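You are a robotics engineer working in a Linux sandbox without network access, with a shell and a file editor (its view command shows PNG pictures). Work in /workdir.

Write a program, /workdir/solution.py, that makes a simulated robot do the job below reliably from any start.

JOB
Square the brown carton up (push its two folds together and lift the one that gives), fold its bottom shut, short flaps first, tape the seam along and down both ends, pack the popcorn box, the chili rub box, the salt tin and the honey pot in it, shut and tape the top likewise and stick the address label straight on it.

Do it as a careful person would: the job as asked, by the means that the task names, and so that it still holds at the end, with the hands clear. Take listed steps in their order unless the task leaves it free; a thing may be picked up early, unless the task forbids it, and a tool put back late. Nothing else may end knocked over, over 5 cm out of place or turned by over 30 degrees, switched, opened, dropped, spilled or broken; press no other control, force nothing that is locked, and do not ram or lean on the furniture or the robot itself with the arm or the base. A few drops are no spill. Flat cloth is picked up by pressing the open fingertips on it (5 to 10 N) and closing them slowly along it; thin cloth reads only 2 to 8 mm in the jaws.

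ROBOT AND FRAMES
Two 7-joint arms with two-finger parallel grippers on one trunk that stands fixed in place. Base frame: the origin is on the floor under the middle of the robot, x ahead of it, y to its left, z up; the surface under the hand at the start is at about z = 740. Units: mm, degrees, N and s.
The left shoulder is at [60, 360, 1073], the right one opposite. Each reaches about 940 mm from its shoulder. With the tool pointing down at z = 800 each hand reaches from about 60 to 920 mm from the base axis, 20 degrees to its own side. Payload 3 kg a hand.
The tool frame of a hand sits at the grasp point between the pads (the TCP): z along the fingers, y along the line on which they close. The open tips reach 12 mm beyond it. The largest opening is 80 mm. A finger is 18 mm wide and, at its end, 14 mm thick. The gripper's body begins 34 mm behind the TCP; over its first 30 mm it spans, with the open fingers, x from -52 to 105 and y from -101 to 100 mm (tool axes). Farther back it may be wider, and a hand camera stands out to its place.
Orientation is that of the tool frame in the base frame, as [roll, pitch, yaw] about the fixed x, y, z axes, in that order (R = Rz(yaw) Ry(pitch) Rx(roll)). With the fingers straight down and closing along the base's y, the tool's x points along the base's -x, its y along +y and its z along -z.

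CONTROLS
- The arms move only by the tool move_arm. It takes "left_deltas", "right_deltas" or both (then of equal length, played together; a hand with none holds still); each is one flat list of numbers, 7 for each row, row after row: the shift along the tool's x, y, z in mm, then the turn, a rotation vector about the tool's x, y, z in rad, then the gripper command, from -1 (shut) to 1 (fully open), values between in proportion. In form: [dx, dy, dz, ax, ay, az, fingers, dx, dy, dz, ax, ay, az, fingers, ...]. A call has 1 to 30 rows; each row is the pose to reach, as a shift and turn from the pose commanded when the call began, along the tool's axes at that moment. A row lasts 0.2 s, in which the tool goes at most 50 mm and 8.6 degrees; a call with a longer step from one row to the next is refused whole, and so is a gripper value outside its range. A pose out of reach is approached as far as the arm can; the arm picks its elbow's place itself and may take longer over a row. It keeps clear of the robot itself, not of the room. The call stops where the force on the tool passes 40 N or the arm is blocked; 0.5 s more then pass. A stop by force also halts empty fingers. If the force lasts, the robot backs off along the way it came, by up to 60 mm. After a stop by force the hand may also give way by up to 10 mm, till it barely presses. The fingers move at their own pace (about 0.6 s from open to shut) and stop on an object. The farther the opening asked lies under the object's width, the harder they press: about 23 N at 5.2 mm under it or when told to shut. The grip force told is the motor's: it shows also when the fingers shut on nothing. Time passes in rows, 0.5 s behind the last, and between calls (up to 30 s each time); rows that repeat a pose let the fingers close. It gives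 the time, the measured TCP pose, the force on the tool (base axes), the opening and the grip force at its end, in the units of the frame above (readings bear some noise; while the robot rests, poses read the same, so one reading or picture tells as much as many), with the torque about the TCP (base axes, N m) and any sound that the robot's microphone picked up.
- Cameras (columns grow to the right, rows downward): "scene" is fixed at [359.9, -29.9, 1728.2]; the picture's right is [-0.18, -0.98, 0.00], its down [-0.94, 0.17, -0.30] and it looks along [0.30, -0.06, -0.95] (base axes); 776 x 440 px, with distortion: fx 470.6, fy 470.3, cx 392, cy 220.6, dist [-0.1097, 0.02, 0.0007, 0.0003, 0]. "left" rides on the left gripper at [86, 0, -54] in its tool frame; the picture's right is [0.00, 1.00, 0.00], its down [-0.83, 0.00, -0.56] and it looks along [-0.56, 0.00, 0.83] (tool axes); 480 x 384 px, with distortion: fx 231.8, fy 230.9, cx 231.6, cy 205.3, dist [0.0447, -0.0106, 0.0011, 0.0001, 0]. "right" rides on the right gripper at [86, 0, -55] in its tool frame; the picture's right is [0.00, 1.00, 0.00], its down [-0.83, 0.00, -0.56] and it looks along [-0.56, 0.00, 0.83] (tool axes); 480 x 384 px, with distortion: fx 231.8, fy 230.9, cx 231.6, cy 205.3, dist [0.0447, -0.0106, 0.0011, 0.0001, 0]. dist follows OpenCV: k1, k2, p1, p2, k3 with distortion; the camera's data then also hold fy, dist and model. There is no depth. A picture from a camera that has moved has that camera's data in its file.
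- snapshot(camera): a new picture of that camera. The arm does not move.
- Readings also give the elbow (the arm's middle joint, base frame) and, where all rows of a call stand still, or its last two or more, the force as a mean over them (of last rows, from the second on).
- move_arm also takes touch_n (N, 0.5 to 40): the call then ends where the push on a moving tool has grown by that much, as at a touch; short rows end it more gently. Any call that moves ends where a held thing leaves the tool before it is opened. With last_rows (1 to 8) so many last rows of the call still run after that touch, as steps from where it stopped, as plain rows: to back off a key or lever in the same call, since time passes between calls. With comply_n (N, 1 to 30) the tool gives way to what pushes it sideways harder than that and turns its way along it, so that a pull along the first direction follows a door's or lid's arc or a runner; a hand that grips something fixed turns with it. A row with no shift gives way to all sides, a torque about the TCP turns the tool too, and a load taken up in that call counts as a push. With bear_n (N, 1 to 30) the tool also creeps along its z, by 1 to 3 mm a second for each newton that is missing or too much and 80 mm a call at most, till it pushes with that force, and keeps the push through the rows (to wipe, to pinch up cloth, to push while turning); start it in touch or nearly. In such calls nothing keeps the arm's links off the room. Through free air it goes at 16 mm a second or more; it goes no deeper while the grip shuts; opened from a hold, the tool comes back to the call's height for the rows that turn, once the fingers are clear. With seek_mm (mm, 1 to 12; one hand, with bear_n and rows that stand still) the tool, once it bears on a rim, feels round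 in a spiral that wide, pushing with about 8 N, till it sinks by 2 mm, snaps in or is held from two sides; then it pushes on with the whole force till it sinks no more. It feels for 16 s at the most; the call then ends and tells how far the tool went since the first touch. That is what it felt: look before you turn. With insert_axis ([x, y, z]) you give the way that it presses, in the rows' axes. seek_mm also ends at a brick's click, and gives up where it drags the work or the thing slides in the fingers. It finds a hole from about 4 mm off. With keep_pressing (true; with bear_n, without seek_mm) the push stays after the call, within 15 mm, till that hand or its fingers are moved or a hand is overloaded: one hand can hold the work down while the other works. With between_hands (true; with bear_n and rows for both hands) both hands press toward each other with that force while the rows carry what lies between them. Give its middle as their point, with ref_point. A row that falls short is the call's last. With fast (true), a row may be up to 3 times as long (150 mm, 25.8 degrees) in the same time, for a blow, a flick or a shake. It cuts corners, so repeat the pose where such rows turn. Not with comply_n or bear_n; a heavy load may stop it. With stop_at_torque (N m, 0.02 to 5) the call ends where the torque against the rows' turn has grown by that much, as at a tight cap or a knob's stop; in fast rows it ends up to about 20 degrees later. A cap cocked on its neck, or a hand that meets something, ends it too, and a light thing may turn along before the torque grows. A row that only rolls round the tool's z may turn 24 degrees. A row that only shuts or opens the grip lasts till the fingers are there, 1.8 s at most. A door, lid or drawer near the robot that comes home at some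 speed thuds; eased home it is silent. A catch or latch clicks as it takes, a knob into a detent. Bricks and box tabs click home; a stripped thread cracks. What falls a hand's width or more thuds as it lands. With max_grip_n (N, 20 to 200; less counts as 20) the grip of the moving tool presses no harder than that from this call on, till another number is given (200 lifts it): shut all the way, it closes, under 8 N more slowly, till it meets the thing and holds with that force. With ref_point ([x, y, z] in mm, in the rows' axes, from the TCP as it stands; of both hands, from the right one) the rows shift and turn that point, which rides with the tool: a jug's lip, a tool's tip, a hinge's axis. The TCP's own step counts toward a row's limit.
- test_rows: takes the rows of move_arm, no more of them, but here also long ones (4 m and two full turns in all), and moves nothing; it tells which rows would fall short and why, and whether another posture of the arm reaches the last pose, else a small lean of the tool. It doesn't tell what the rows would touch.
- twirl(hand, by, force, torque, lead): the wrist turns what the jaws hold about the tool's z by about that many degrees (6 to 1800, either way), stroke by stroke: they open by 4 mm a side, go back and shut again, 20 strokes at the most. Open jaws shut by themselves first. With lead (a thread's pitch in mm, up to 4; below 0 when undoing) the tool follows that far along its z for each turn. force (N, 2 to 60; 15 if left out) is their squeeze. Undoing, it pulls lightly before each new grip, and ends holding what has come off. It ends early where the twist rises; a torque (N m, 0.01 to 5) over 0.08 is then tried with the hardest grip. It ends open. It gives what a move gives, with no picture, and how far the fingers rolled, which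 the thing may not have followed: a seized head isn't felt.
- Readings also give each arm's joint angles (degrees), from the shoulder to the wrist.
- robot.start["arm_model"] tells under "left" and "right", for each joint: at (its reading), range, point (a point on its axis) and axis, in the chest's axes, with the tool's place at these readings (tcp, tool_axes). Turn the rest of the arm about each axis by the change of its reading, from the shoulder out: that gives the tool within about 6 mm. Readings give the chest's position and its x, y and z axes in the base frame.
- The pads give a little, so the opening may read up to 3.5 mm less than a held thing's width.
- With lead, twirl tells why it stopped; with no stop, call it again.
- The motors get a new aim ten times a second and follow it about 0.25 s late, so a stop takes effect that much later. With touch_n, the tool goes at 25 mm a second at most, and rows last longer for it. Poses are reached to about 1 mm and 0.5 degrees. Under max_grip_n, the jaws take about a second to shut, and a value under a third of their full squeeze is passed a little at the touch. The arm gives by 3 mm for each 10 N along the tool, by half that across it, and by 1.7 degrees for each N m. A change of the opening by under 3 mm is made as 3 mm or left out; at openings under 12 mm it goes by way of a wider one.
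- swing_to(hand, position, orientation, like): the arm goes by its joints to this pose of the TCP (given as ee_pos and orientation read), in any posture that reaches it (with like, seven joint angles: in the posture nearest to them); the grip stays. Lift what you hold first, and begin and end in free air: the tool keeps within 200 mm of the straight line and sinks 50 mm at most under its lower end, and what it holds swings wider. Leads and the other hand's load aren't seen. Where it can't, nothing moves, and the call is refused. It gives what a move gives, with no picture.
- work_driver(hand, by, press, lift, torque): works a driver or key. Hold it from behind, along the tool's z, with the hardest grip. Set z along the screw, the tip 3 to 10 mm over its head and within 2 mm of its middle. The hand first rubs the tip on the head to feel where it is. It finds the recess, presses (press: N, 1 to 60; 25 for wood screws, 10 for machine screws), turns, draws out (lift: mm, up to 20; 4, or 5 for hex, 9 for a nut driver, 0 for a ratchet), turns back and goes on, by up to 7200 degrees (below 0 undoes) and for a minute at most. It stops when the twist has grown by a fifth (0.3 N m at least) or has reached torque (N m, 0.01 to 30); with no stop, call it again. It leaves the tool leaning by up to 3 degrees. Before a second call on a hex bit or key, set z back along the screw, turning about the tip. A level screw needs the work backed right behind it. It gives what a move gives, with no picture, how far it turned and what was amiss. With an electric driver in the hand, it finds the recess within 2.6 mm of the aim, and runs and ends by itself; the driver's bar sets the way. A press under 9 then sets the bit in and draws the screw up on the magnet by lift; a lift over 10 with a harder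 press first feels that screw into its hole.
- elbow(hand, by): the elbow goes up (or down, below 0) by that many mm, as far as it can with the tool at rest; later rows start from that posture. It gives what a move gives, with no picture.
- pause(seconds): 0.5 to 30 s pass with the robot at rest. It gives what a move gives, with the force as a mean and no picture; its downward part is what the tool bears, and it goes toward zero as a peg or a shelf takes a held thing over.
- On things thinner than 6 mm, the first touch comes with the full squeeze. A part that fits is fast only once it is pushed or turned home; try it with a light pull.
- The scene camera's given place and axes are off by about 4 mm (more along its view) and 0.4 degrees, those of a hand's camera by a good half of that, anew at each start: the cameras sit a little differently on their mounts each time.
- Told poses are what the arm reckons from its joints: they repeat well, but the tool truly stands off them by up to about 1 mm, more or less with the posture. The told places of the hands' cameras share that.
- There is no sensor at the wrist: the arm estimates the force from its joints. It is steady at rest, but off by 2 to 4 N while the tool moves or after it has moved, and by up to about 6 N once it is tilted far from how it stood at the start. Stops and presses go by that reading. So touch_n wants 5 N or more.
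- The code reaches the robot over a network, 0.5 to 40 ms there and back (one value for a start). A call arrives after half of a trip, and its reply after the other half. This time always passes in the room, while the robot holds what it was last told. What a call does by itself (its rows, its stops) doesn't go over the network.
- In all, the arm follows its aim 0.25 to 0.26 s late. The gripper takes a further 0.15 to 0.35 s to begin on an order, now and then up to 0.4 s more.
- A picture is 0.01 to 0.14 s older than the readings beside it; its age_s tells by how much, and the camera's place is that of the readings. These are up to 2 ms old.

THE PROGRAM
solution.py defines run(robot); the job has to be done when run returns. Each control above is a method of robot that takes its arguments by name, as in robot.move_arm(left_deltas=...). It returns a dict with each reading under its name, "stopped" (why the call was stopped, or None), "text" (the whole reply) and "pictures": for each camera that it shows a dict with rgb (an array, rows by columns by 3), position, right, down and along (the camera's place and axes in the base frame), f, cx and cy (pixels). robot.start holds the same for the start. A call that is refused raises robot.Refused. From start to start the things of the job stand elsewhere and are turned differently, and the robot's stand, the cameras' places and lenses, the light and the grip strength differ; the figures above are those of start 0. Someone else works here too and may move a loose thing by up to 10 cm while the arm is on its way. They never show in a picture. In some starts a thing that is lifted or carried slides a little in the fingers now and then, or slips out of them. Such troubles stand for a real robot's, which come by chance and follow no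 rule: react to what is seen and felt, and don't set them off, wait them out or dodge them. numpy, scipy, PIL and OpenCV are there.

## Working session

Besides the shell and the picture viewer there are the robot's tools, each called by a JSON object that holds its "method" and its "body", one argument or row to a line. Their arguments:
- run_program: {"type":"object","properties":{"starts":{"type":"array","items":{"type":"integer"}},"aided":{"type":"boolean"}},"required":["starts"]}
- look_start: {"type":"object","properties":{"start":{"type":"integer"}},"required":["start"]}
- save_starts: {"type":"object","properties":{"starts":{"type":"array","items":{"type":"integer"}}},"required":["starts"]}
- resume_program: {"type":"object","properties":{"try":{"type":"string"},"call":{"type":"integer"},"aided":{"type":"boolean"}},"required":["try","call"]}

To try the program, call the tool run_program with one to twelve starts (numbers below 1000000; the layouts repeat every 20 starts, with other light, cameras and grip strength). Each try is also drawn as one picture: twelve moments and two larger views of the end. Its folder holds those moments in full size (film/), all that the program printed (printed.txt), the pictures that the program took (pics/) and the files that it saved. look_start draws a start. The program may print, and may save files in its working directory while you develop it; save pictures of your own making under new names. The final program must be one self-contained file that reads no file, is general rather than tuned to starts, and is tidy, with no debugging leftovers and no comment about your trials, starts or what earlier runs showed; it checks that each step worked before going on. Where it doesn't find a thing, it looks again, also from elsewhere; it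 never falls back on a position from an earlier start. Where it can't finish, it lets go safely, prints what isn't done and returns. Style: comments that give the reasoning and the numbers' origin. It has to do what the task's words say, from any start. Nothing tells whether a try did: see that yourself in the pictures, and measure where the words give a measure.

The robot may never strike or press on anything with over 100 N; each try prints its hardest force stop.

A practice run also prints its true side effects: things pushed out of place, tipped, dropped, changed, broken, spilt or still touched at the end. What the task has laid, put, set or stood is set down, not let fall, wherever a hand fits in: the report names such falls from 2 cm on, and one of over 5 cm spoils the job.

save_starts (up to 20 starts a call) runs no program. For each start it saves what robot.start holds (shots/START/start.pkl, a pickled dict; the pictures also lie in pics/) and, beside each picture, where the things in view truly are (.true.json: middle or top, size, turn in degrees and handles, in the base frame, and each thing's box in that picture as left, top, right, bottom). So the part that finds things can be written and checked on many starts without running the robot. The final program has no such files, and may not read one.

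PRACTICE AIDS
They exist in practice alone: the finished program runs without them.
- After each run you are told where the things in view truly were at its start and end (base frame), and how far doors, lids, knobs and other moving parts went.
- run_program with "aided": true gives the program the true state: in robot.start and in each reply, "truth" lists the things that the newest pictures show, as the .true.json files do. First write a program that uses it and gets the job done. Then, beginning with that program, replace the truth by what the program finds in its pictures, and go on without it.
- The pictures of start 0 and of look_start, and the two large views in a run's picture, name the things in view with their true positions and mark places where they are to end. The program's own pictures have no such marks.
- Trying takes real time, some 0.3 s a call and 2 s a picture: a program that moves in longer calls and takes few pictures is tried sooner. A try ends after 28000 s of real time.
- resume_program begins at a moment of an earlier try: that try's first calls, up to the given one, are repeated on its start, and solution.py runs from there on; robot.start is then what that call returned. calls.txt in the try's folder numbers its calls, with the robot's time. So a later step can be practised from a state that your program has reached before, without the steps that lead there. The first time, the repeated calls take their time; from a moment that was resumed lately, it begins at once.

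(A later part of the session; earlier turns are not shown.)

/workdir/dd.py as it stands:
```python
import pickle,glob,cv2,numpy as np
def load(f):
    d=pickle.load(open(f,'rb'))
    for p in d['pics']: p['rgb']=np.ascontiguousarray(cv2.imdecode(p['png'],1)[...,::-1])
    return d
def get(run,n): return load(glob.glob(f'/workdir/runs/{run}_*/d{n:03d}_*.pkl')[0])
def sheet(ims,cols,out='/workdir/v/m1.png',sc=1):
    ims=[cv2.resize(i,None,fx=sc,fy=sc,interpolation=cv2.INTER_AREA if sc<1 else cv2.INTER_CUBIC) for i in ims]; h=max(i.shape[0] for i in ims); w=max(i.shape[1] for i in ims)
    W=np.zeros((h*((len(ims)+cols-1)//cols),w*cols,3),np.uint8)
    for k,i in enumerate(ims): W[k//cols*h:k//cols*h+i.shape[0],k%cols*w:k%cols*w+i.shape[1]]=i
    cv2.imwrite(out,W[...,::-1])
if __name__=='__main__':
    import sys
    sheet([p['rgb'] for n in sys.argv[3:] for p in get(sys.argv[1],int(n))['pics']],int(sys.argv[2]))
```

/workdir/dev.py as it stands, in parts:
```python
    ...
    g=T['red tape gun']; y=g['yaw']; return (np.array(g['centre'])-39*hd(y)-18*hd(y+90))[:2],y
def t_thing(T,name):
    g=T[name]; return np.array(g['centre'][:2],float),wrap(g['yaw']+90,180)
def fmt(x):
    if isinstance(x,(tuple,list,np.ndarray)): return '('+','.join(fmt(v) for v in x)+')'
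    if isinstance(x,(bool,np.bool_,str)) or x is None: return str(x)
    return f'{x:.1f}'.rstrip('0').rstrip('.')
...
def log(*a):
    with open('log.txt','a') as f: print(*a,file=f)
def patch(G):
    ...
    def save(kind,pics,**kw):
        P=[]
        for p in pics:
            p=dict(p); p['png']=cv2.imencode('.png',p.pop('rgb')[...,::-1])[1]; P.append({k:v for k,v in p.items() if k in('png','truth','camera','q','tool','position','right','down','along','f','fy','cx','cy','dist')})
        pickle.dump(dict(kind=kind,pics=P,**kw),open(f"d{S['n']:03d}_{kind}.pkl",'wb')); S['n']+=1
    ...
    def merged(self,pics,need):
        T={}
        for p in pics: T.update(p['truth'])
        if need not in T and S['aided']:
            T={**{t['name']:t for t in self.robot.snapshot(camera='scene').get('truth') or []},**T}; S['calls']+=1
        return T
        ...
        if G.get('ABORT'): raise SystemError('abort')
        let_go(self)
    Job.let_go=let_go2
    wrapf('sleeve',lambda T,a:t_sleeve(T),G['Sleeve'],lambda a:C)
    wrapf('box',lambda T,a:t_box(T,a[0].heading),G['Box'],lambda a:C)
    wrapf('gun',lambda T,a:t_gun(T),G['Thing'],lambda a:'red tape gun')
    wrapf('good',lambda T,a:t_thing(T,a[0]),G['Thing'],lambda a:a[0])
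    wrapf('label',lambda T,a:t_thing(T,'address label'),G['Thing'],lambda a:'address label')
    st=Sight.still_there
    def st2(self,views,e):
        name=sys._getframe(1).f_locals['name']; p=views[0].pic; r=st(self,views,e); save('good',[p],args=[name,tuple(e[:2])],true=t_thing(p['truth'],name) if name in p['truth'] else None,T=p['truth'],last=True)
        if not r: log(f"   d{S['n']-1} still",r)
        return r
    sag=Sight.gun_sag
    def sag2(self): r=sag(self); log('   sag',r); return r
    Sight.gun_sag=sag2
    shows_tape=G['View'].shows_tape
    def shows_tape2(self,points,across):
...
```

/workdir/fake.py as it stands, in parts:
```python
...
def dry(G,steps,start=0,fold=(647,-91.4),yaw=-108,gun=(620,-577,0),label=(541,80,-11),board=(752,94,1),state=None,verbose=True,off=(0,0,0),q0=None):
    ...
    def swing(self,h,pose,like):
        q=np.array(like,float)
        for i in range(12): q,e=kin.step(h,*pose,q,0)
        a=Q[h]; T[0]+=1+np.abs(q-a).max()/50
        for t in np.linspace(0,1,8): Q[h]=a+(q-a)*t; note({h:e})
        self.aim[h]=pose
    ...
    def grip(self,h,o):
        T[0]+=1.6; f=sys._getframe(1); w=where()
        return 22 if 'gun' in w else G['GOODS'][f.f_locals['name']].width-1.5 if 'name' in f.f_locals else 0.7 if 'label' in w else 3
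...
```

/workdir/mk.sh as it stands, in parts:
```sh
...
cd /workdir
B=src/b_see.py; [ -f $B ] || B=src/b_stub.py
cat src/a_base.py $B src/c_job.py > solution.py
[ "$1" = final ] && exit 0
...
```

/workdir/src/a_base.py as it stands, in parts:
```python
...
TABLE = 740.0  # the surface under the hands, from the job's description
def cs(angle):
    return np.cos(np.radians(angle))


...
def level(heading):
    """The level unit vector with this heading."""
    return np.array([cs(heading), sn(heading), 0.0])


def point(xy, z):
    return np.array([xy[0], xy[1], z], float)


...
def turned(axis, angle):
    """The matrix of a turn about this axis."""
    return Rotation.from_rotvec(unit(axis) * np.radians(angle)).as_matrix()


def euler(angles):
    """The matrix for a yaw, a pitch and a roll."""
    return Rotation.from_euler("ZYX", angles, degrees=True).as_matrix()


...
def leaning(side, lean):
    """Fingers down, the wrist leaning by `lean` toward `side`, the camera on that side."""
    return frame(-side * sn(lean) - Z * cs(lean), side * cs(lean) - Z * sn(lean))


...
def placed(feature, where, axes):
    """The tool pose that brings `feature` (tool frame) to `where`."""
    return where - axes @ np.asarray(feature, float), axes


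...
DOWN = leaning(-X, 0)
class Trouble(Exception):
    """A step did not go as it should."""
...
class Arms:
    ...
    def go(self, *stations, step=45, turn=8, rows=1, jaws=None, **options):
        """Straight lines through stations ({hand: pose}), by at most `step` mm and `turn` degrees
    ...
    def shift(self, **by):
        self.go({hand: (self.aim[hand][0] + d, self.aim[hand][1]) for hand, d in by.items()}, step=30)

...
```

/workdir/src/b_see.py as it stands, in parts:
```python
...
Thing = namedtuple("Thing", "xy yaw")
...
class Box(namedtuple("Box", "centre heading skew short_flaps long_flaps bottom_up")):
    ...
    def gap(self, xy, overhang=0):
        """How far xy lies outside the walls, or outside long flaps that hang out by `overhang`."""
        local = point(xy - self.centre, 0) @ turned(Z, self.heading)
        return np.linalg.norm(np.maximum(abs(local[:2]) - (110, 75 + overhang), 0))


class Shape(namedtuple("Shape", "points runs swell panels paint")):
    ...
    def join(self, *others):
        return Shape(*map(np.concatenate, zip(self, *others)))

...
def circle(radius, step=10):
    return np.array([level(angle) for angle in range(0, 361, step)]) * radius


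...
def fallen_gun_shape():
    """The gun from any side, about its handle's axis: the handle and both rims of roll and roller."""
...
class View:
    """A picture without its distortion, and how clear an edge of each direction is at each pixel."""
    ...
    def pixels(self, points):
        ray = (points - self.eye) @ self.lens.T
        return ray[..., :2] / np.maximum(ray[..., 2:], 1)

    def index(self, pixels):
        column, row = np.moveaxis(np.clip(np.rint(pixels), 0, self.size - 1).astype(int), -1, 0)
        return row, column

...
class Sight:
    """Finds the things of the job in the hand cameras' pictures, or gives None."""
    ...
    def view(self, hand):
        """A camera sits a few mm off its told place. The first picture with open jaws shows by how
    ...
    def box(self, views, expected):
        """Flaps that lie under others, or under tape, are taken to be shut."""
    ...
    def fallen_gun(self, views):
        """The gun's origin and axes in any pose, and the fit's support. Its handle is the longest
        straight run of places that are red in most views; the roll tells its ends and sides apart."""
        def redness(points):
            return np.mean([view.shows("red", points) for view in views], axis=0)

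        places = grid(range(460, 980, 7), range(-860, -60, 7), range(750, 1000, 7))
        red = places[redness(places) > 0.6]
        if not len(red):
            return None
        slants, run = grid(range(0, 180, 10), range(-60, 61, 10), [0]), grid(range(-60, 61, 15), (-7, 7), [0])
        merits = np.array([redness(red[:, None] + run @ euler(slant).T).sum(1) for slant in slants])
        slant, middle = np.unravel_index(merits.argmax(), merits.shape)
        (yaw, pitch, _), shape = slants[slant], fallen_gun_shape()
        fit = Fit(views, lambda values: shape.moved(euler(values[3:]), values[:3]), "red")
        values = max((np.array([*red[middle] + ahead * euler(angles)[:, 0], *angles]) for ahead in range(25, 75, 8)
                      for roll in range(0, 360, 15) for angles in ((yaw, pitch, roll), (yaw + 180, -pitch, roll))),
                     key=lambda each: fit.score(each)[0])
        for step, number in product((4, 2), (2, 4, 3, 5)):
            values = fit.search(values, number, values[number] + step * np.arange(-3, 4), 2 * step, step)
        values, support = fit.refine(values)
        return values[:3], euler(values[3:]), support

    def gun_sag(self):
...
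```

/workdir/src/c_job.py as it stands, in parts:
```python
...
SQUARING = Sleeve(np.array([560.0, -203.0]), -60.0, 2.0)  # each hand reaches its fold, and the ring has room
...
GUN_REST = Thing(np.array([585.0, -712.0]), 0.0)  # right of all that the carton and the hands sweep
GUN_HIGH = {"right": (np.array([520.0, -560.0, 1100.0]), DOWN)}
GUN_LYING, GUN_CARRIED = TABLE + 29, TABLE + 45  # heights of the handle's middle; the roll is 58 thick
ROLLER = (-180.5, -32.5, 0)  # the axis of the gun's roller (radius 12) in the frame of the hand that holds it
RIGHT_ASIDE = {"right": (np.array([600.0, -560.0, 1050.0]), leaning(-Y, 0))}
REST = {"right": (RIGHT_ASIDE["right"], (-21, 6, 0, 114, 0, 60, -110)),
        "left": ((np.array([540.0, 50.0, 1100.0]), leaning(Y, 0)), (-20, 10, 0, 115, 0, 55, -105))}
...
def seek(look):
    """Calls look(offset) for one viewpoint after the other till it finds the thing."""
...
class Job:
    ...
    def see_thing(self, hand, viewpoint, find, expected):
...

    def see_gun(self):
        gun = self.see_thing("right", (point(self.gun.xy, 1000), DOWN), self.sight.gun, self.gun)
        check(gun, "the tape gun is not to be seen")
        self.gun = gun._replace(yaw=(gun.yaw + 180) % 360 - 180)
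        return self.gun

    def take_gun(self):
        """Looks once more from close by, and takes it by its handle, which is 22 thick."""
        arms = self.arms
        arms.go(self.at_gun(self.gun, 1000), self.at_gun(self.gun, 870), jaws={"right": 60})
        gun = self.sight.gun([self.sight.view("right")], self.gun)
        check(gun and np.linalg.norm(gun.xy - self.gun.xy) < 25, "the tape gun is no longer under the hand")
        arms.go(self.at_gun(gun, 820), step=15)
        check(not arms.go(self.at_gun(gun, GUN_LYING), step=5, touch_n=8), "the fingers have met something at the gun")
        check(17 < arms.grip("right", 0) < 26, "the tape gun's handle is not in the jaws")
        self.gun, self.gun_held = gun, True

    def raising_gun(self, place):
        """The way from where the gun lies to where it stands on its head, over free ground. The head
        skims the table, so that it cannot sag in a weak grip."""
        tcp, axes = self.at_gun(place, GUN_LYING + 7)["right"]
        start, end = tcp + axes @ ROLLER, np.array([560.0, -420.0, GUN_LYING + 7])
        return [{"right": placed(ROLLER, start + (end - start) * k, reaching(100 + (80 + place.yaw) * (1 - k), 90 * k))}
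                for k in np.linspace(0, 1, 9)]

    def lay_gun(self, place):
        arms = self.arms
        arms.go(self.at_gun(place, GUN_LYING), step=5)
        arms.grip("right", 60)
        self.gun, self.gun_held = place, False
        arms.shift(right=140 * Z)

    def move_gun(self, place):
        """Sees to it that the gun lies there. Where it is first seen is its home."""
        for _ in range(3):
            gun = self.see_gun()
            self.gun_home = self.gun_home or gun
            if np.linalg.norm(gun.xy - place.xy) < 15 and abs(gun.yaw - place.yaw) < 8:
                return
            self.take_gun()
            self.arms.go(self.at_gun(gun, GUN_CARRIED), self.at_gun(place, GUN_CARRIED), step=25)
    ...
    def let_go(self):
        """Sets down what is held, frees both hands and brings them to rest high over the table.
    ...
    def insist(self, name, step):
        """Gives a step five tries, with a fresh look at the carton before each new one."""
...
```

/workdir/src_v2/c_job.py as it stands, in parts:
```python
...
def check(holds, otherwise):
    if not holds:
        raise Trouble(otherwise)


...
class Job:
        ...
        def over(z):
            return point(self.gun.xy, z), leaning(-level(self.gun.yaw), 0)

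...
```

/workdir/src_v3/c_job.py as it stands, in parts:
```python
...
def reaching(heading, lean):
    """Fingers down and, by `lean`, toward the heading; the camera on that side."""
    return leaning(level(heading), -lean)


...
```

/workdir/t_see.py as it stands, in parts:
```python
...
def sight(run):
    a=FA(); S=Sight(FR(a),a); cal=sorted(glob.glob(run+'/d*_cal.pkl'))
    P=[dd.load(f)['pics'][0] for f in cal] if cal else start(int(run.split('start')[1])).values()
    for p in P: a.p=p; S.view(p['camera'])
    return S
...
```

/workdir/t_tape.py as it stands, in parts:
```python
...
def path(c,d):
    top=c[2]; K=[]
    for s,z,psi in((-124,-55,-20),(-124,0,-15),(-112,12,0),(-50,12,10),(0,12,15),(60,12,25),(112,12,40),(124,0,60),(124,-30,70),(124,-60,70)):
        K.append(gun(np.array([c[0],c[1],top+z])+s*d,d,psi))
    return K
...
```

View /tmp/m.png

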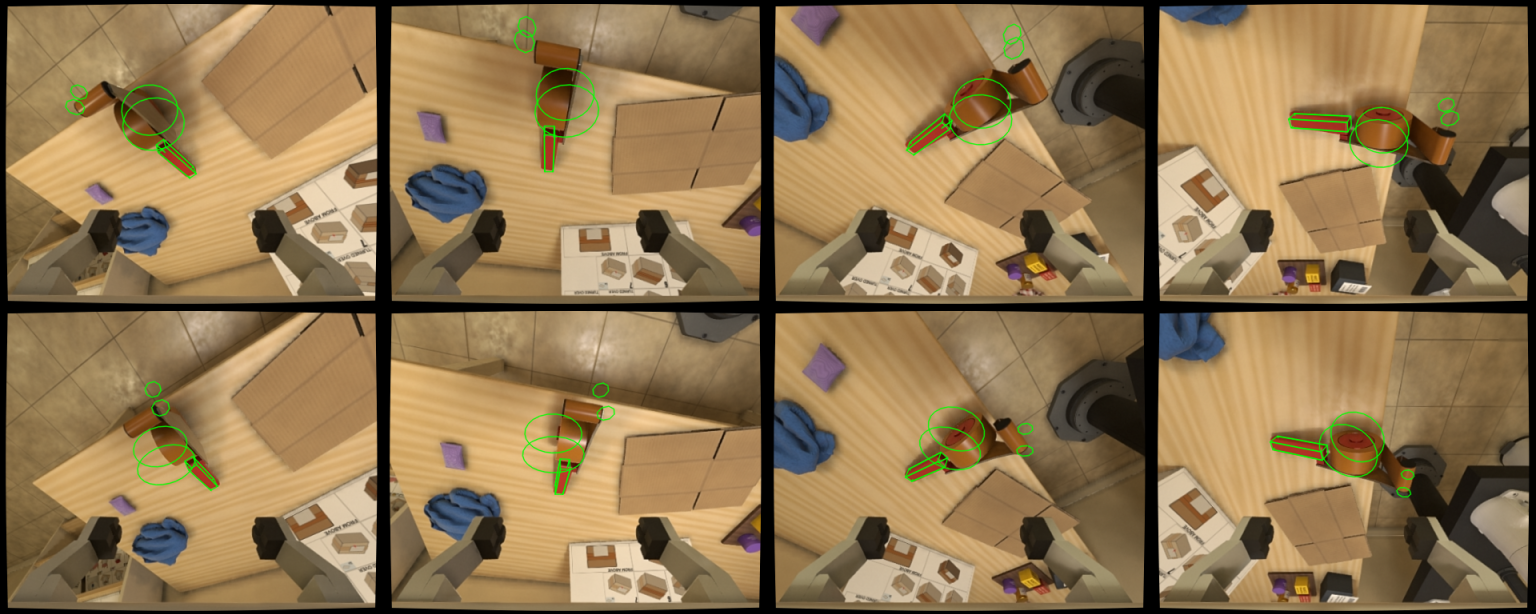

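```bash
cd /workdir; export OMP_NUM_THREADS=1; python - <<'E'
import dd,glob
ims=[]
for f in ('runs/080_start41/d001_fallen.pkl','runs/081_start71/d001_fallen.pkl'):
    d=dd.load(f); ims+=[p['rgb'] for p in d['pics']]; print([p['position'] for p in d['pics']], list(d['T']))
dd.sheet(ims,4,'/tmp/m.png',0.8)
E
for s in 64 48 41 73 77 78 65 76 71 75; do echo $s; grep -E "^drop|red tape" runs/078_start$s/log.txt | cut -c1-230 | head -2; done; grep -n "" runs/077_start41/calls.txt | sed -n 98,116p | cut -c1-160
```

```text
[array([ 439.8, -466. , 1134.1]), array([ 418.4, -591.5, 1134.8]), array([ 481.5, -701.9, 1134.2]), array([ 600.3, -744.5, 1134.6])] ['brown carton', 'popcorn box', 'brown carton inside', 'chili rub box', 'salt tin', 'honey pot', 'address label', 'brown carton front bottom flap', 'brown carton back bottom flap', 'brown carton back wall', 'brown carton right bottom flap', 'label feeder', 'brown carton right wall', 'brown carton left bottom flap', 'brown carton front top flap', 'brown carton left wall', 'gift board']
[array([ 438.4, -466.3, 1134.9]), array([ 416.9, -592.3, 1135.7]), array([ 480.7, -701.7, 1135.5]), array([ 599.9, -745.5, 1135.9])] ['brown carton', 'popcorn box', 'brown carton inside', 'chili rub box', 'salt tin', 'honey pot', 'address label', 'brown carton front bottom flap', 'brown carton back bottom flap', 'brown carton back wall', 'label feeder', 'brown carton right bottom flap', 'brown carton left bottom flap', 'brown carton right wall', 'brown carton front top flap', 'brown carton left wall', 'sachet']
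64
drop /workdir/runs/078_start64 90 [ 608. -542.] 807 -20 87
{'name': 'red tape gun', 'centre': [576.0, -539.0, 789.0], 'size': [307.0, 125.0, 58.0], 'yaw': 173.0, 'tilt': 90, 'foot_top_z': [676.0, 903.0], 'handles': [[669.0, -550.0, 772.0]]}
48
drop /workdir/runs/078_start48 90 [ 643. -605.] 799 -20 90
{'name': 'red tape gun', 'centre': [543.0, -602.0, 789.0], 'size': [307.0, 125.0, 58.0], 'yaw': -180.0, 'tilt': 90, 'foot_top_z': [676.0, 903.0], 'handles': [[637.0, -602.0, 772.0]]}
41
drop /workdir/runs/078_start41 105 [ 634. -533.] 854 -20 97
73
drop /workdir/runs/078_start73 90 [ 591. -531.] 853 20 96
77
drop /workdir/runs/078_start77 115 [ 714. -580.] 838 -20 99
78
drop /workdir/runs/078_start78 90 [ 696. -552.] 856 -20 116
65
drop /workdir/runs/078_start65 105 [ 632. -619.] 812 20 92
76
drop /workdir/runs/078_start76 105 [ 585. -566.] 788 20 92
71
drop /workdir/runs/078_start71 105 [ 661. -552.] 872 -20 117
75
drop /workdir/runs/078_start75 105 [ 686. -548.] 884 -20 119
98:98 205.3 s move_arm
99:99 206.7 s move_arm
100:100 207.4 s move_arm
101:101 211.9 s move_arm
102:102 212.6 s move_arm
103:103 213.4 s move_arm
104:104 214.1 s move_arm
105:105 216.2 s move_arm
106:106 216.2 s snapshot
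107:107 217.7 s move_arm
108:108 220.4 s move_arm
109:109 222.8 s move_arm
110:110 223.9 s move_arm
111:111 228.8 s move_arm
112:112 228.8 s snapshot
113:113 231.6 s move_arm
114:114 233.3 s move_arm
115:115 234.1 s move_arm
116:116 235.1 s move_arm
```

View /tmp/m.png

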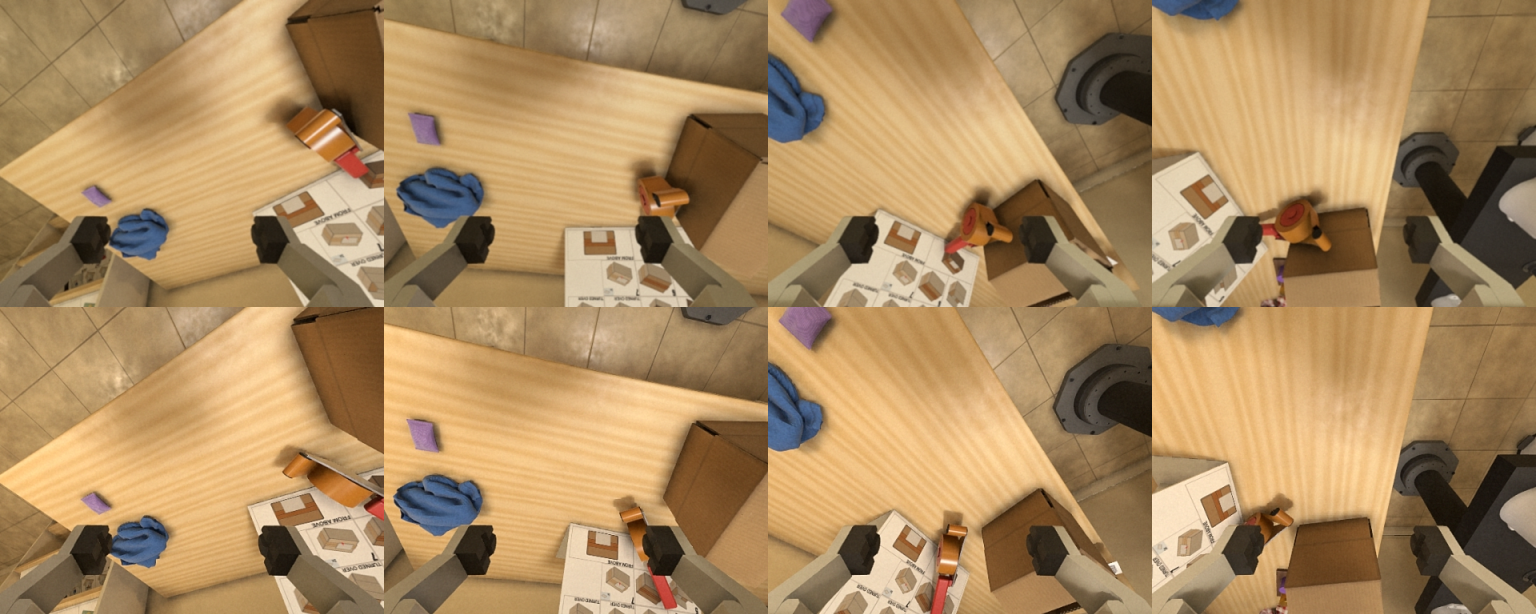

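```bash
cd /workdir; python - <<'E'
import re
p='src/c_job.py'; s=open(p).read()
s=s.replace('''RIGHT_ASIDE = {''','''# The pitch and the roll of the wrist that tip a fallen gun toward its proper side, by how far it lies
# rolled. From a rim it topples at 25 degrees. Upside down, it is first stood on the rim of its roll.
TIPPING = {0: (0, 0), 90: (0, -45), 180: (25, 85), 270: (0, 45)}
RIGHT_ASIDE = {''',1)
old=s[s.index("    def see_gun(self):"):s.index("    def take_gun(self):")]
new='''    def see_gun(self):
        """A gun that has fallen on its rim, next to the carton or the wrong way round is righted first."""
        for _ in range(4):
            gun = self.see_thing("right", (point(self.gun.xy, 1000), DOWN), self.sight.gun, self.gun)
            if gun and cs(gun.yaw) > 0 and not (self.box and self.box.gap(gun.xy) < 130):
                self.gun = gun._replace(yaw=(gun.yaw + 180) % 360 - 180)
                return self.gun
            self.right_gun()
        raise Trouble("the tape gun does not come to lie on its side")

    def see_fallen_gun(self):
        """From four sides, first round the place where it was lost and then round the gun itself."""
        def circle_round(target):
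            views = []
            for side in map(level, (150, 190, 230, 270)):
                with suppress(OutOfReach):
                    self.arms.go({"right": (point(target, 1080) + 100 * side, leaning(side, 0))}, jaws={"right": 80})
                views.append(self.sight.view("right"))
            return self.sight.fallen_gun(views)

        def look(by):
            rough = circle_round(self.gun.xy + (80, 40) + by)
            return rough and circle_round(rough[0])

        self.arms.go({"left": REST["left"][0]})
        fallen = seek(look)
        check(fallen, "the tape gun is not to be seen")
        return fallen

    def right_gun(self):
        """Takes it by whichever side of its handle is uppermost, skims it to free ground and tips it over."""
        arms, (origin, (yaw, pitch, roll)) = self.arms, self.see_fallen_gun()
        rolled = round(roll / 90) * 90
        side = 1 if cs(yaw - 225) > 0 else -1  # the camera toward its head or its tail, as the wrist allows
        back = (35, 60, 15)[self.missed_grips % 3]  # behind the usual grip, where the frame is in the way
        outline = fallen_gun_shape().points + back * X
        where = origin - back * euler((yaw, pitch, roll))[:, 0]
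        start = np.array([(yaw + 90 - 90 * side) % 360, pitch, roll - rolled])
        end = np.array([225 + 90 * side, *TIPPING[rolled % 360]])

        def hand(where, angles, off=0):
            axes = euler(angles * (1, side, side) + (0, 0, 180))
            return {"right": (where - off * axes[:, 2], axes)}

        def skimming(k, up):
            angles = start + (end - start) * k
            return hand(point(FREE_GROUND, TABLE + up - min(outline @ euler(angles + (0, 0, rolled))[2])), angles)

        self.missed_grips += 1
        arms.go(hand(point(where, 1040), start, 60), hand(where, start, 60), jaws={"right": 60}, step=30)
        arms.go(hand(where, start), step=5, touch_n=8)
        check(np.linalg.norm(arms.aim["right"][0] - where) < 8, "the fingers have met something at the gun")
        check(17 < arms.grip("right", 0) < 34, "the tape gun's handle is not in the jaws")
        self.gun, self.missed_grips = Thing(FREE_GROUND, 0.0), 0
        arms.go(hand(where + 20 * Z, start), hand(point(FREE_GROUND, where[2] + 20), start), step=15)
        arms.go(*[skimming(k, 18) for k in np.linspace(0, 1, 9)], step=15)
        arms.go(skimming(1, -5), step=3, touch_n=8)
        arms.grip("right", 60)
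        arms.go(hand(arms.aim["right"][0], end, 70), step=10)
        arms.go(hand(point(arms.aim["right"][0], 1000), end))

'''
s=s.replace(old,new)
s=s.replace('''GUN_HIGH = {''','''FREE_GROUND = np.array([670.0, -570.0])  # here the gun, 307 long, can be turned right round
GUN_HIGH = {''',1)
open(p,'w').write(s)
p='src/b_see.py'; s=open(p).read()
s=s.replace("        return values[:3], euler(values[3:]), support\n","        return values[:3], values[3:]\n")
open(p,'w').write(s)
p='dev.py'; s=open(p).read()
s=s.replace("def t_thing(","""def t_fallen(T):
    from scipy.spatial.transform import Rotation
    g=T['red tape gun']; v=np.array(g['centre'])-g['handles'][0]; P,Rr=np.meshgrid(np.arange(-85,86.),np.arange(-180,180.)); A=np.column_stack([0*P.ravel()+g['yaw'],P.ravel(),Rr.ravel()])
    M=Rotation.from_euler('ZYX',A,degrees=True).as_matrix(); e=np.linalg.norm(M@[93,18,0]-v,axis=1)**2+(np.degrees(np.arccos(np.clip(M[:,2,2],-1,1)))-g.get('tilt',0))**2
    k=e.argmin(); return np.array(g['centre'])-M[k]@[39,18,0],A[k]
def t_thing(""",1)
s=s.replace("    st=Sight.still_there\n","""    fg=Sight.fallen_gun
    def fg2(self,views):
        pics=[v.pic for v in views]; T={k:v for p in pics for k,v in p['truth'].items()}
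        if G.get('FALLEN_TRUTH'): T=merged(self,pics,'red tape gun')
        t=t_fallen(T) if 'red tape gun' in T else None; save('fallen',pics,T=T,mount=self.mount_error); S['sup']=[]
        out=t if G.get('FALLEN_TRUTH') else fg(self,views)
        log(f"[{S['calls']}] d{S['n']-1} fallen",fmt(out),'TRUE',fmt(t),[round(float(x),2) for x in S['sup'][-1:]]); return out
    Sight.fallen_gun=fg2
    st=Sight.still_there
""",1)
open(p,'w').write(s)
E
cat > x8.py <<'E'
FALLEN_TRUTH=True
def drop(j,rng):
    import dev
    a=j.arms; j.take_gun(); P=j.raising_gun(j.gun); mode=rng.choice(4)
    xy=(rng.uniform(640,760),rng.uniform(-620,-520)); z=rng.uniform(780,880); tilt=rng.choice([0,0,20,-20]); tail=rng.uniform(80,120); pitch=rng.choice([60,90,90,105,125])
    a.go(*P[:3])
    ax=turned(level(tail),tilt)@reaching(tail,pitch)
    dev.log('drop',pitch,np.round(xy),round(z),tilt,round(tail))
    with suppress(Trouble): a.go({'right':placed(ROLLER,point(xy,z),ax)})
    with suppress(Trouble): a.grip('right',80); a.shift(right=-80*a.aim['right'][1][:,2]+40*Z)
    j.gun=Thing(np.minimum(a.aim['right'][0][:2],(640,-400)),0.); j.gun_held=False; j.let_go()
def experiment(robot):
    import dev
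    j=Job(robot); a=j.arms; rng=np.random.default_rng(int(np.asarray(robot.start['pictures']['scene']['rgb'],float).sum()))
    j.sleeve=SQUARING; j.see_sleeve=lambda **k:None
    for n in range(4):
        if not j.insist('gun',partial(j.move_gun,GUN_REST)): break
        dev.log('OK',n)
        if n<3:
            try: drop(j,rng)
            except Trouble: j.let_go()
E
./mk.sh dev x8.py; sed -n 1,200p t_all.py | head -40; cat fake.py | head -80
```

```text
from fake import *
import json,glob,dev
def layout(i):
    T={}
    for f in glob.glob(f'/workdir/shots/{i}/pics/*.true.json'):
        for t in json.load(open(f))['things']: T[t['name']]=t
    A,y,_=dev.t_sleeve(T); k=dict(start=i,fold=A,yaw=y)
    if 'address label' in T: l=dev.t_thing(T,'address label'); k['label']=(*l[0],l[1])
    g=[T[n] for n in('popcorn box','chili rub box') if n in T]
    if g:
        yw=g[0]['yaw']+90; o=(48,53) if g[0]['name'][0]=='p' else (48,-53); k['board']=(*(np.array(g[0]['centre'])+o[0]*dev.hd(yw)+o[1]*dev.hd(yw+90))[:2],yw)
    return k
if __name__=='__main__':
    W={}
    for i in range(20):
        k=layout(i); o,_=dry(load(),range(18),verbose=0,**k)
        for n,(nm,R) in enumerate(o):
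            for f,v in R.items():
                w=W.setdefault((n,f),[(999,),(999,),(999,)])
                for j in range(3): w[j]=min(w[j],(round(v[2*j]),str(v[2*j+1]),i))
    for k,w in W.items():
        if w[0][0]<30 or w[1][0]<20 or w[2][0]<20: print(k,w)
"""kinematic dry run of the job: joint margins and arm-arm clearance per step"""
import sys,pickle,traceback,numpy as np,kin
src=''.join(open('/workdir/src/'+f).read() for f in('a_base.py','b_see.py','c_job.py'))
def load(src=src):
    G={}; exec(compile(src,'prog','exec'),G); return G
K=0.05
def track(h,p,R,q): return kin.step(h,p,R,q,K)
def dry(G,steps,start=0,fold=(647,-91.4),yaw=-108,gun=(620,-577,0),label=(541,80,-11),board=(752,94,1),state=None,verbose=True,off=(0,0,0),q0=None):
    Arms,Job,Sight,Thing=G['Arms'],G['Job'],G['Sight'],G['Thing']
    s0=pickle.load(open(f'/workdir/shots/{start}/start.pkl','rb')); Q={h:np.array(s0[h+'_joint angles']) for h in('left','right')}; R={}
    if q0: Q={h:np.array(v,float) for h,v in q0.items()}
    A=np.array; OBS={'feeder':(A([*(A(label[:2])+25*G['level'](label[2])[:2]),777.5]),A([59,60,37.5]),label[2]),'table':(A([900,0,720]),A([420,1000,20]),0),
      'goods':(A([*board[:2],769]),A([80,92,24]),board[2]),'gun':(A([*(G['GUN_REST'].xy+[39,18]),769]),A([153,62,29]),0),'leaf':(A([930,-290,800]),A([45,200,60]),0)}
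    def where():
        f=[f for f in traceback.extract_stack() if f.filename=='prog' and f.name not in('go','<genexpr>','feel','shift','grip','swing')][-1]; return f.name
    def note(e):
        r=R.setdefault(where(),[999,None,999,None,999,None]); c=kin.clear(Q['left'],Q['right'])
        if c[0]<r[0]: r[0],r[1]=c[0],(int(c[1]),int(c[2]))
        for h in Q:
            S=kin.spheres(h,Q[h])
            for nm,(cen,half,yw) in OBS.items():
                if (nm=='feeder' and 'label' in where()) or (nm=='gun' and('gun' in where() or 'tape' in where())): continue
                k=[i for i in range(len(S)) if not(14<=i<18 and nm in('table','goods'))]
                d=np.abs((S[k,:3]-cen)@G['turned'](G['Z'],yw))-half; d=np.linalg.norm(np.maximum(d,0),axis=1)+np.minimum(d.max(1),0)-S[k,3]
                if d.min()<r[4]: r[4],r[5]=d.min(),f'{h[0]}{k[d.argmin()]}{nm}'
            lo,hi=kin.M[h]['range'].T; d=np.minimum(Q[h]-lo,hi-Q[h]); d[3]=min(d[3],Q[h][3]-25); m=d.min() if e.get(h,0)<3 else -e[h]
            if m<r[2]: r[2],r[3]=m,f'{h[0]}{d.argmin()+1}'
    T=[0]
    def play(self,paths,options):
        n=len(next(iter(paths.values()))); T[0]+=0.2*n+0.6
        for k in range(n):
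            e={}
            for h,P in paths.items(): Q[h],e[h]=track(h,*P[k],Q[h]); self.aim[h]=P[k]
            if k%2==0 or k==n-1: note(e)
        if options.get('touch_n')==6:
            p,Rr=self.aim['left']; self.aim['left']=(p+[0,0,0],Rr)
        return options.get('touch_n')==6
    def swing(self,h,pose,like):
        q=np.array(like,float)
        for i in range(12): q,e=kin.step(h,*pose,q,0)
        a=Q[h]; T[0]+=1+np.abs(q-a).max()/50
        for t in np.linspace(0,1,8): Q[h]=a+(q-a)*t; note({h:e})
        self.aim[h]=pose
    def init(self,robot): self.aim={h:kin.fk(h,Q[h]) for h in Q}; self.opening={}
    def feel(self,station,depths,push,enough):
        d=depths[min(6 if where()=='cut_tape' or sys._getframe(1).f_code.co_name=='cut_tape' else 3,len(depths)-1)]; self.go(station(depths[0]),step=6); self.go(station(d),step=3); T[0]+=2; return d
    def grip(self,h,o):
        T[0]+=1.6; f=sys._getframe(1); w=where()
        return 22 if 'gun' in w else G['GOODS'][f.f_locals['name']].width-1.5 if 'name' in f.f_locals else 0.7 if 'label' in w else 3
    def wait(self,s): T[0]+=s
    Arms.__init__,Arms.play,Arms.swing,Arms.feel,Arms.grip,Arms.wait=init,play,swing,feel,grip,wait
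    Arms.joints=lambda self,h:Q[h]; Arms.pose=lambda self,h:self.aim[h]; Arms.force=lambda self,h:np.zeros(3)
    Sight.view=lambda s,c:type('V',(),{'shows':lambda s,c,p:np.ones(len(p),bool),'shows_tape':lambda s,p,a:True})()
    class Snd(list):
        def clear(s): pass
    Arms.sounds=Snd(['rip','snap']); Arms.width=lambda s,h:80
    n={'s':0}
    def sleeve(s,p,e):
        n['s']+=1
        if verbose>1: print('     q',Q['left'].round(),Q['right'].round())
        return e._replace(fold=np.array(fold,float),yaw=yaw) if n['s']==1 and not state else e
    def box(s,p,e):
        if verbose>1: print('     q',Q['left'].round(),Q['right'].round())
        return e._replace(centre=e.centre+off[:2],heading=e.heading+off[2]) if any(e.centre is G.get(k) for k in('STAND_AT','PACK_AT','TAPE_AT')) else e
    Sight.sleeve,Sight.box=sleeve,box; Sight.still_there=lambda *a:True
    Sight.gun=lambda s,p,e: e if e.xy[1]<-650 or n['s'] else Thing(np.array(gun[:2],float),gun[2])
    offs={'popcorn box':(-48,-53),'chili rub box':(-48,53),'salt tin':(48,-50),'honey pot':(48,50)}
    Sight.gun_sag=lambda s:0; Sight.good=lambda s,p,name,e,r: G['Lying'](np.array(board[:2])+(G['turned'](G['Z'],board[2])@[*offs[name],0])[:2],board[2],752,G['GOODS'][name])
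    Sight.label=lambda s,p,e,z: Thing(np.array(label[:2],float),label[2]) if z<820 else Thing(e.xy+36*G['level'](e.yaw+90)[:2],e.yaw)
    j=Job(None); j.gun_home=Thing(np.array(gun[:2],float),gun[2])
    if state: state(j,G)
    out=[]
    for i in steps:
        nm,s=j.steps()[i]; R.clear(); s(); out.append((nm,dict(R)))
        if verbose: print(i,f't={T[0]:.0f}',' | '.join(f'{k} c{v[0]:.0f}{v[1] if v[0]<25 else ""} m{v[2]:.0f}{v[3]}'+(f' o{v[4]:.0f}{v[5]}' if v[4]<25 else '') for k,v in R.items()))
    return out,Q
if __name__=='__main__':
    dry(load(),range(18)); dry(load(),range(18),start=5,fold=(745,-88),yaw=-126,label=(513,25,14),board=(760,75,-14))
```

```bash
cd /workdir; export OMP_NUM_THREADS=1; cat > t_right.py <<'E'
from fake import *
cases=[((780,-290,794),(-156,-20,-90)),((885,-265,842),(-143,45,-90)),((600,-540,790),(173,-20,-90)),((680,-600,830),(170,50,-90)),((680,-600,769),(179,0,0)),((680,-600,769),(179,0,180)),((640,-700,769),(20,0,180)),((640,-700,790),(20,-20,-90)),((700,-450,790),(90,-20,-90)),((700,-650,790),(120,-10,90)),((700,-650,790),(-60,-10,90)),((600,-450,790),(-90,-20,-90)),((780,-330,769),(-130,0,0))]
for o,ang in cases:
    G=load(); res={}
    def state(j,G):
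        G['Sight'].fallen_gun=lambda s,v:(np.array(o,float),np.array(ang,float)); j.gun=G['Thing'](np.minimum(o[:2],(640,-400)),0.)
        j.steps=lambda:[('rest',lambda:[j.arms.swing(h,*G['REST'][h]) for h in('left','right')]),('r',j.right_gun)]
    out,Q=dry(G,[0,1],state=state,verbose=0)
    print(o,ang,' | '.join(f'{k} c{v[0]:.0f} m{v[2]:.0f}{v[3]} o{v[4]:.0f}{v[5]}' for k,v in out[1][1].items() if k!='see_fallen_gun'),Q['right'].round())
E
python t_right.py
```

```text
Traceback (most recent call last):
  File "/workdir/t_right.py", line 8, in <module>
    out,Q=dry(G,[0,1],state=state,verbose=0)
          ~~~^^^^^^^^^^^^^^^^^^^^^^^^^^^^^^^
  File "/workdir/fake.py", line 74, in dry
    nm,s=j.steps()[i]; R.clear(); s(); out.append((nm,dict(R)))
                                  ~^^
  File "/workdir/t_right.py", line 7, in <lambda>
    j.steps=lambda:[('rest',lambda:[j.arms.swing(h,*G['REST'][h]) for h in('left','right')]),('r',j.right_gun)]
                                    ~~~~~~~~~~~~^^^^^^^^^^^^^^^^^
  File "/workdir/fake.py", line 42, in swing
    for t in np.linspace(0,1,8): Q[h]=a+(q-a)*t; note({h:e})
                                                 ~~~~^^^^^^^
  File "/workdir/fake.py", line 17, in note
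    r=R.setdefault(where(),[999,None,999,None,999,None]); c=kin.clear(Q['left'],Q['right'])
                   ~~~~~^^
  File "/workdir/fake.py", line 15, in where
    f=[f for f in traceback.extract_stack() if f.filename=='prog' and f.name not in('go','<genexpr>','feel','shift','grip','swing')][-1]; return f.name
      ~~~~~~~~~~~~~~~~~~~~~~~~~~~~~~~~~~~~~~~~~~~~~~~~~~~~~~~~~~~~~~~~~~~~~~~~~~~~~~~~~~~~~~~~~~~~~~~~~~~~~~~~~~~~~~~~~~~~~~~~~~~~~~^^^^
IndexError: list index out of range
```

```bash
cd /workdir; export OMP_NUM_THREADS=1; sed -i "s/lambda:\[j.arms.swing(h,\*G\['REST'\]\[h\]) for h in('left','right')\]/lambda:None/; s/out,Q=dry(G,\[0,1\],state=state,verbose=0)/out,Q=dry(G,[0,1],state=state,verbose=0,q0={h:G['REST'][h][1] for h in('left','right')})/" t_right.py; python t_right.py
```

```text
(780, -290, 794) (-156, -20, -90) circle_round c177 m46r4 o214r14leaf | right_gun c218 m-56r4 o3r1leaf [-103.   64.   83.  117.  -30.   41. -149.]
(885, -265, 842) (-143, 45, -90) circle_round c186 m-33r4 o204r14leaf | right_gun c242 m-549r4 o-51r0table [ -27.   99.   13.    6.   51.  145. -128.]
(600, -540, 790) (173, -20, -90) circle_round c348 m42r4 o249r14gun | right_gun c323 m20r2 o26r12table [-104.   66.   83.  117.  -32.   42. -148.]
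(680, -600, 830) (170, 50, -90) circle_round c372 m44r4 o248r14gun | right_gun c334 m-29r7 o26r12table [ -80.   23.   52.  116.   38.   44. -194.]
(680, -600, 769) (179, 0, 0) circle_round c372 m44r4 o248r14gun | right_gun c356 m48r2 o48r0table [ -42.   22.   26.  101.  -11.   59. -147.]
(680, -600, 769) (179, 0, 180) circle_round c372 m44r4 o248r14gun | right_gun c336 m-200r5 o-15r12table [ -80.   84.   69.   65. -163.  -33.   10.]
(640, -700, 769) (20, 0, 180) circle_round c390 m13r4 o247r14gun | right_gun c363 m46r4 o26r0table [-55.  28.  12. 112.  83.  83. -23.]
(640, -700, 790) (20, -20, -90) circle_round c390 m13r4 o247r14gun | right_gun c377 m46r4 o26r0table [-31.  16.  -1. 114.  58.  55. -24.]
(700, -450, 790) (90, -20, -90) circle_round c283 m57r4 o237r14leaf | right_gun c376 m54r2 o26r0table [-27.  16.  -6. 114.  59.  56. -25.]
(700, -650, 790) (120, -10, 90) circle_round c386 m32r4 o248r14gun | right_gun c188 m13r4 o-2r12table [ 28.  63. -62.  64.  11.  97.  21.]
(700, -650, 790) (-60, -10, 90) circle_round c386 m32r4 o248r14gun | right_gun c311 m38r4 o-2r0table [  -1.   46.   -5.   63.  -30.  101. -139.]
(600, -450, 790) (-90, -20, -90) circle_round c269 m39r4 o251r14gun | right_gun c262 m28r2 o26r12table [-103.   59.   81.  118.  -22.   39. -154.]
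(780, -330, 769) (-130, 0, 0) circle_round c215 m44r4 o214r14leaf | right_gun c263 m31r4 o-8r0leaf [ -44.   23.   28.  101.  -12.   59. -146.]
```

```bash
cd /workdir; export OMP_NUM_THREADS=1; cat > /tmp/z.py <<'E'
import sys; sys.path.insert(0,'/workdir')
from t_fall import *
import dev
ims=[]
for f in ('runs/079_start48/d003_fallen.pkl','runs/079_start48/d004_fallen.pkl'):
    d=dd.load(f); o,a=dev.t_fallen(d['T']); print(o,a); R=euler(a)
    for p in d['pics']:
        v=View(p); v.eye-=p['tool']['right'][1]@d['mount']['right']; cam=np.array([[p['f'],0,p['cx']],[0,p['fy'],p['cy']],[0,0,1]]); im=cv2.undistort(p['rgb'],cam,np.array(p['dist'],float))
        c=v.pixels(o+R@[40,10,0]); x0,y0=np.int32(c-90); x0=max(x0,0); y0=max(y0,0); im=cv2.resize(im[y0:y0+180,x0:x0+180],None,fx=2.6,fy=2.6,interpolation=cv2.INTER_CUBIC)
        for x in (0,-35):
          for z in (0,-27):
            q=(v.pixels(o+R@[x,0,z])-(x0,y0)+0.5)*2.6; cv2.circle(im,tuple(np.int32(q)),2,(0,255,0),-1)
        ims.append(im)
dd.sheet(ims,4,'/tmp/m.png',1)
E
python /tmp/z.py
```

```text
[ 592.8537319  -601.25198533  791.82809764] [-179.  -21.  -90.]
[ 592.8537319  -601.25198533  791.82809764] [-179.  -21.  -90.]
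```

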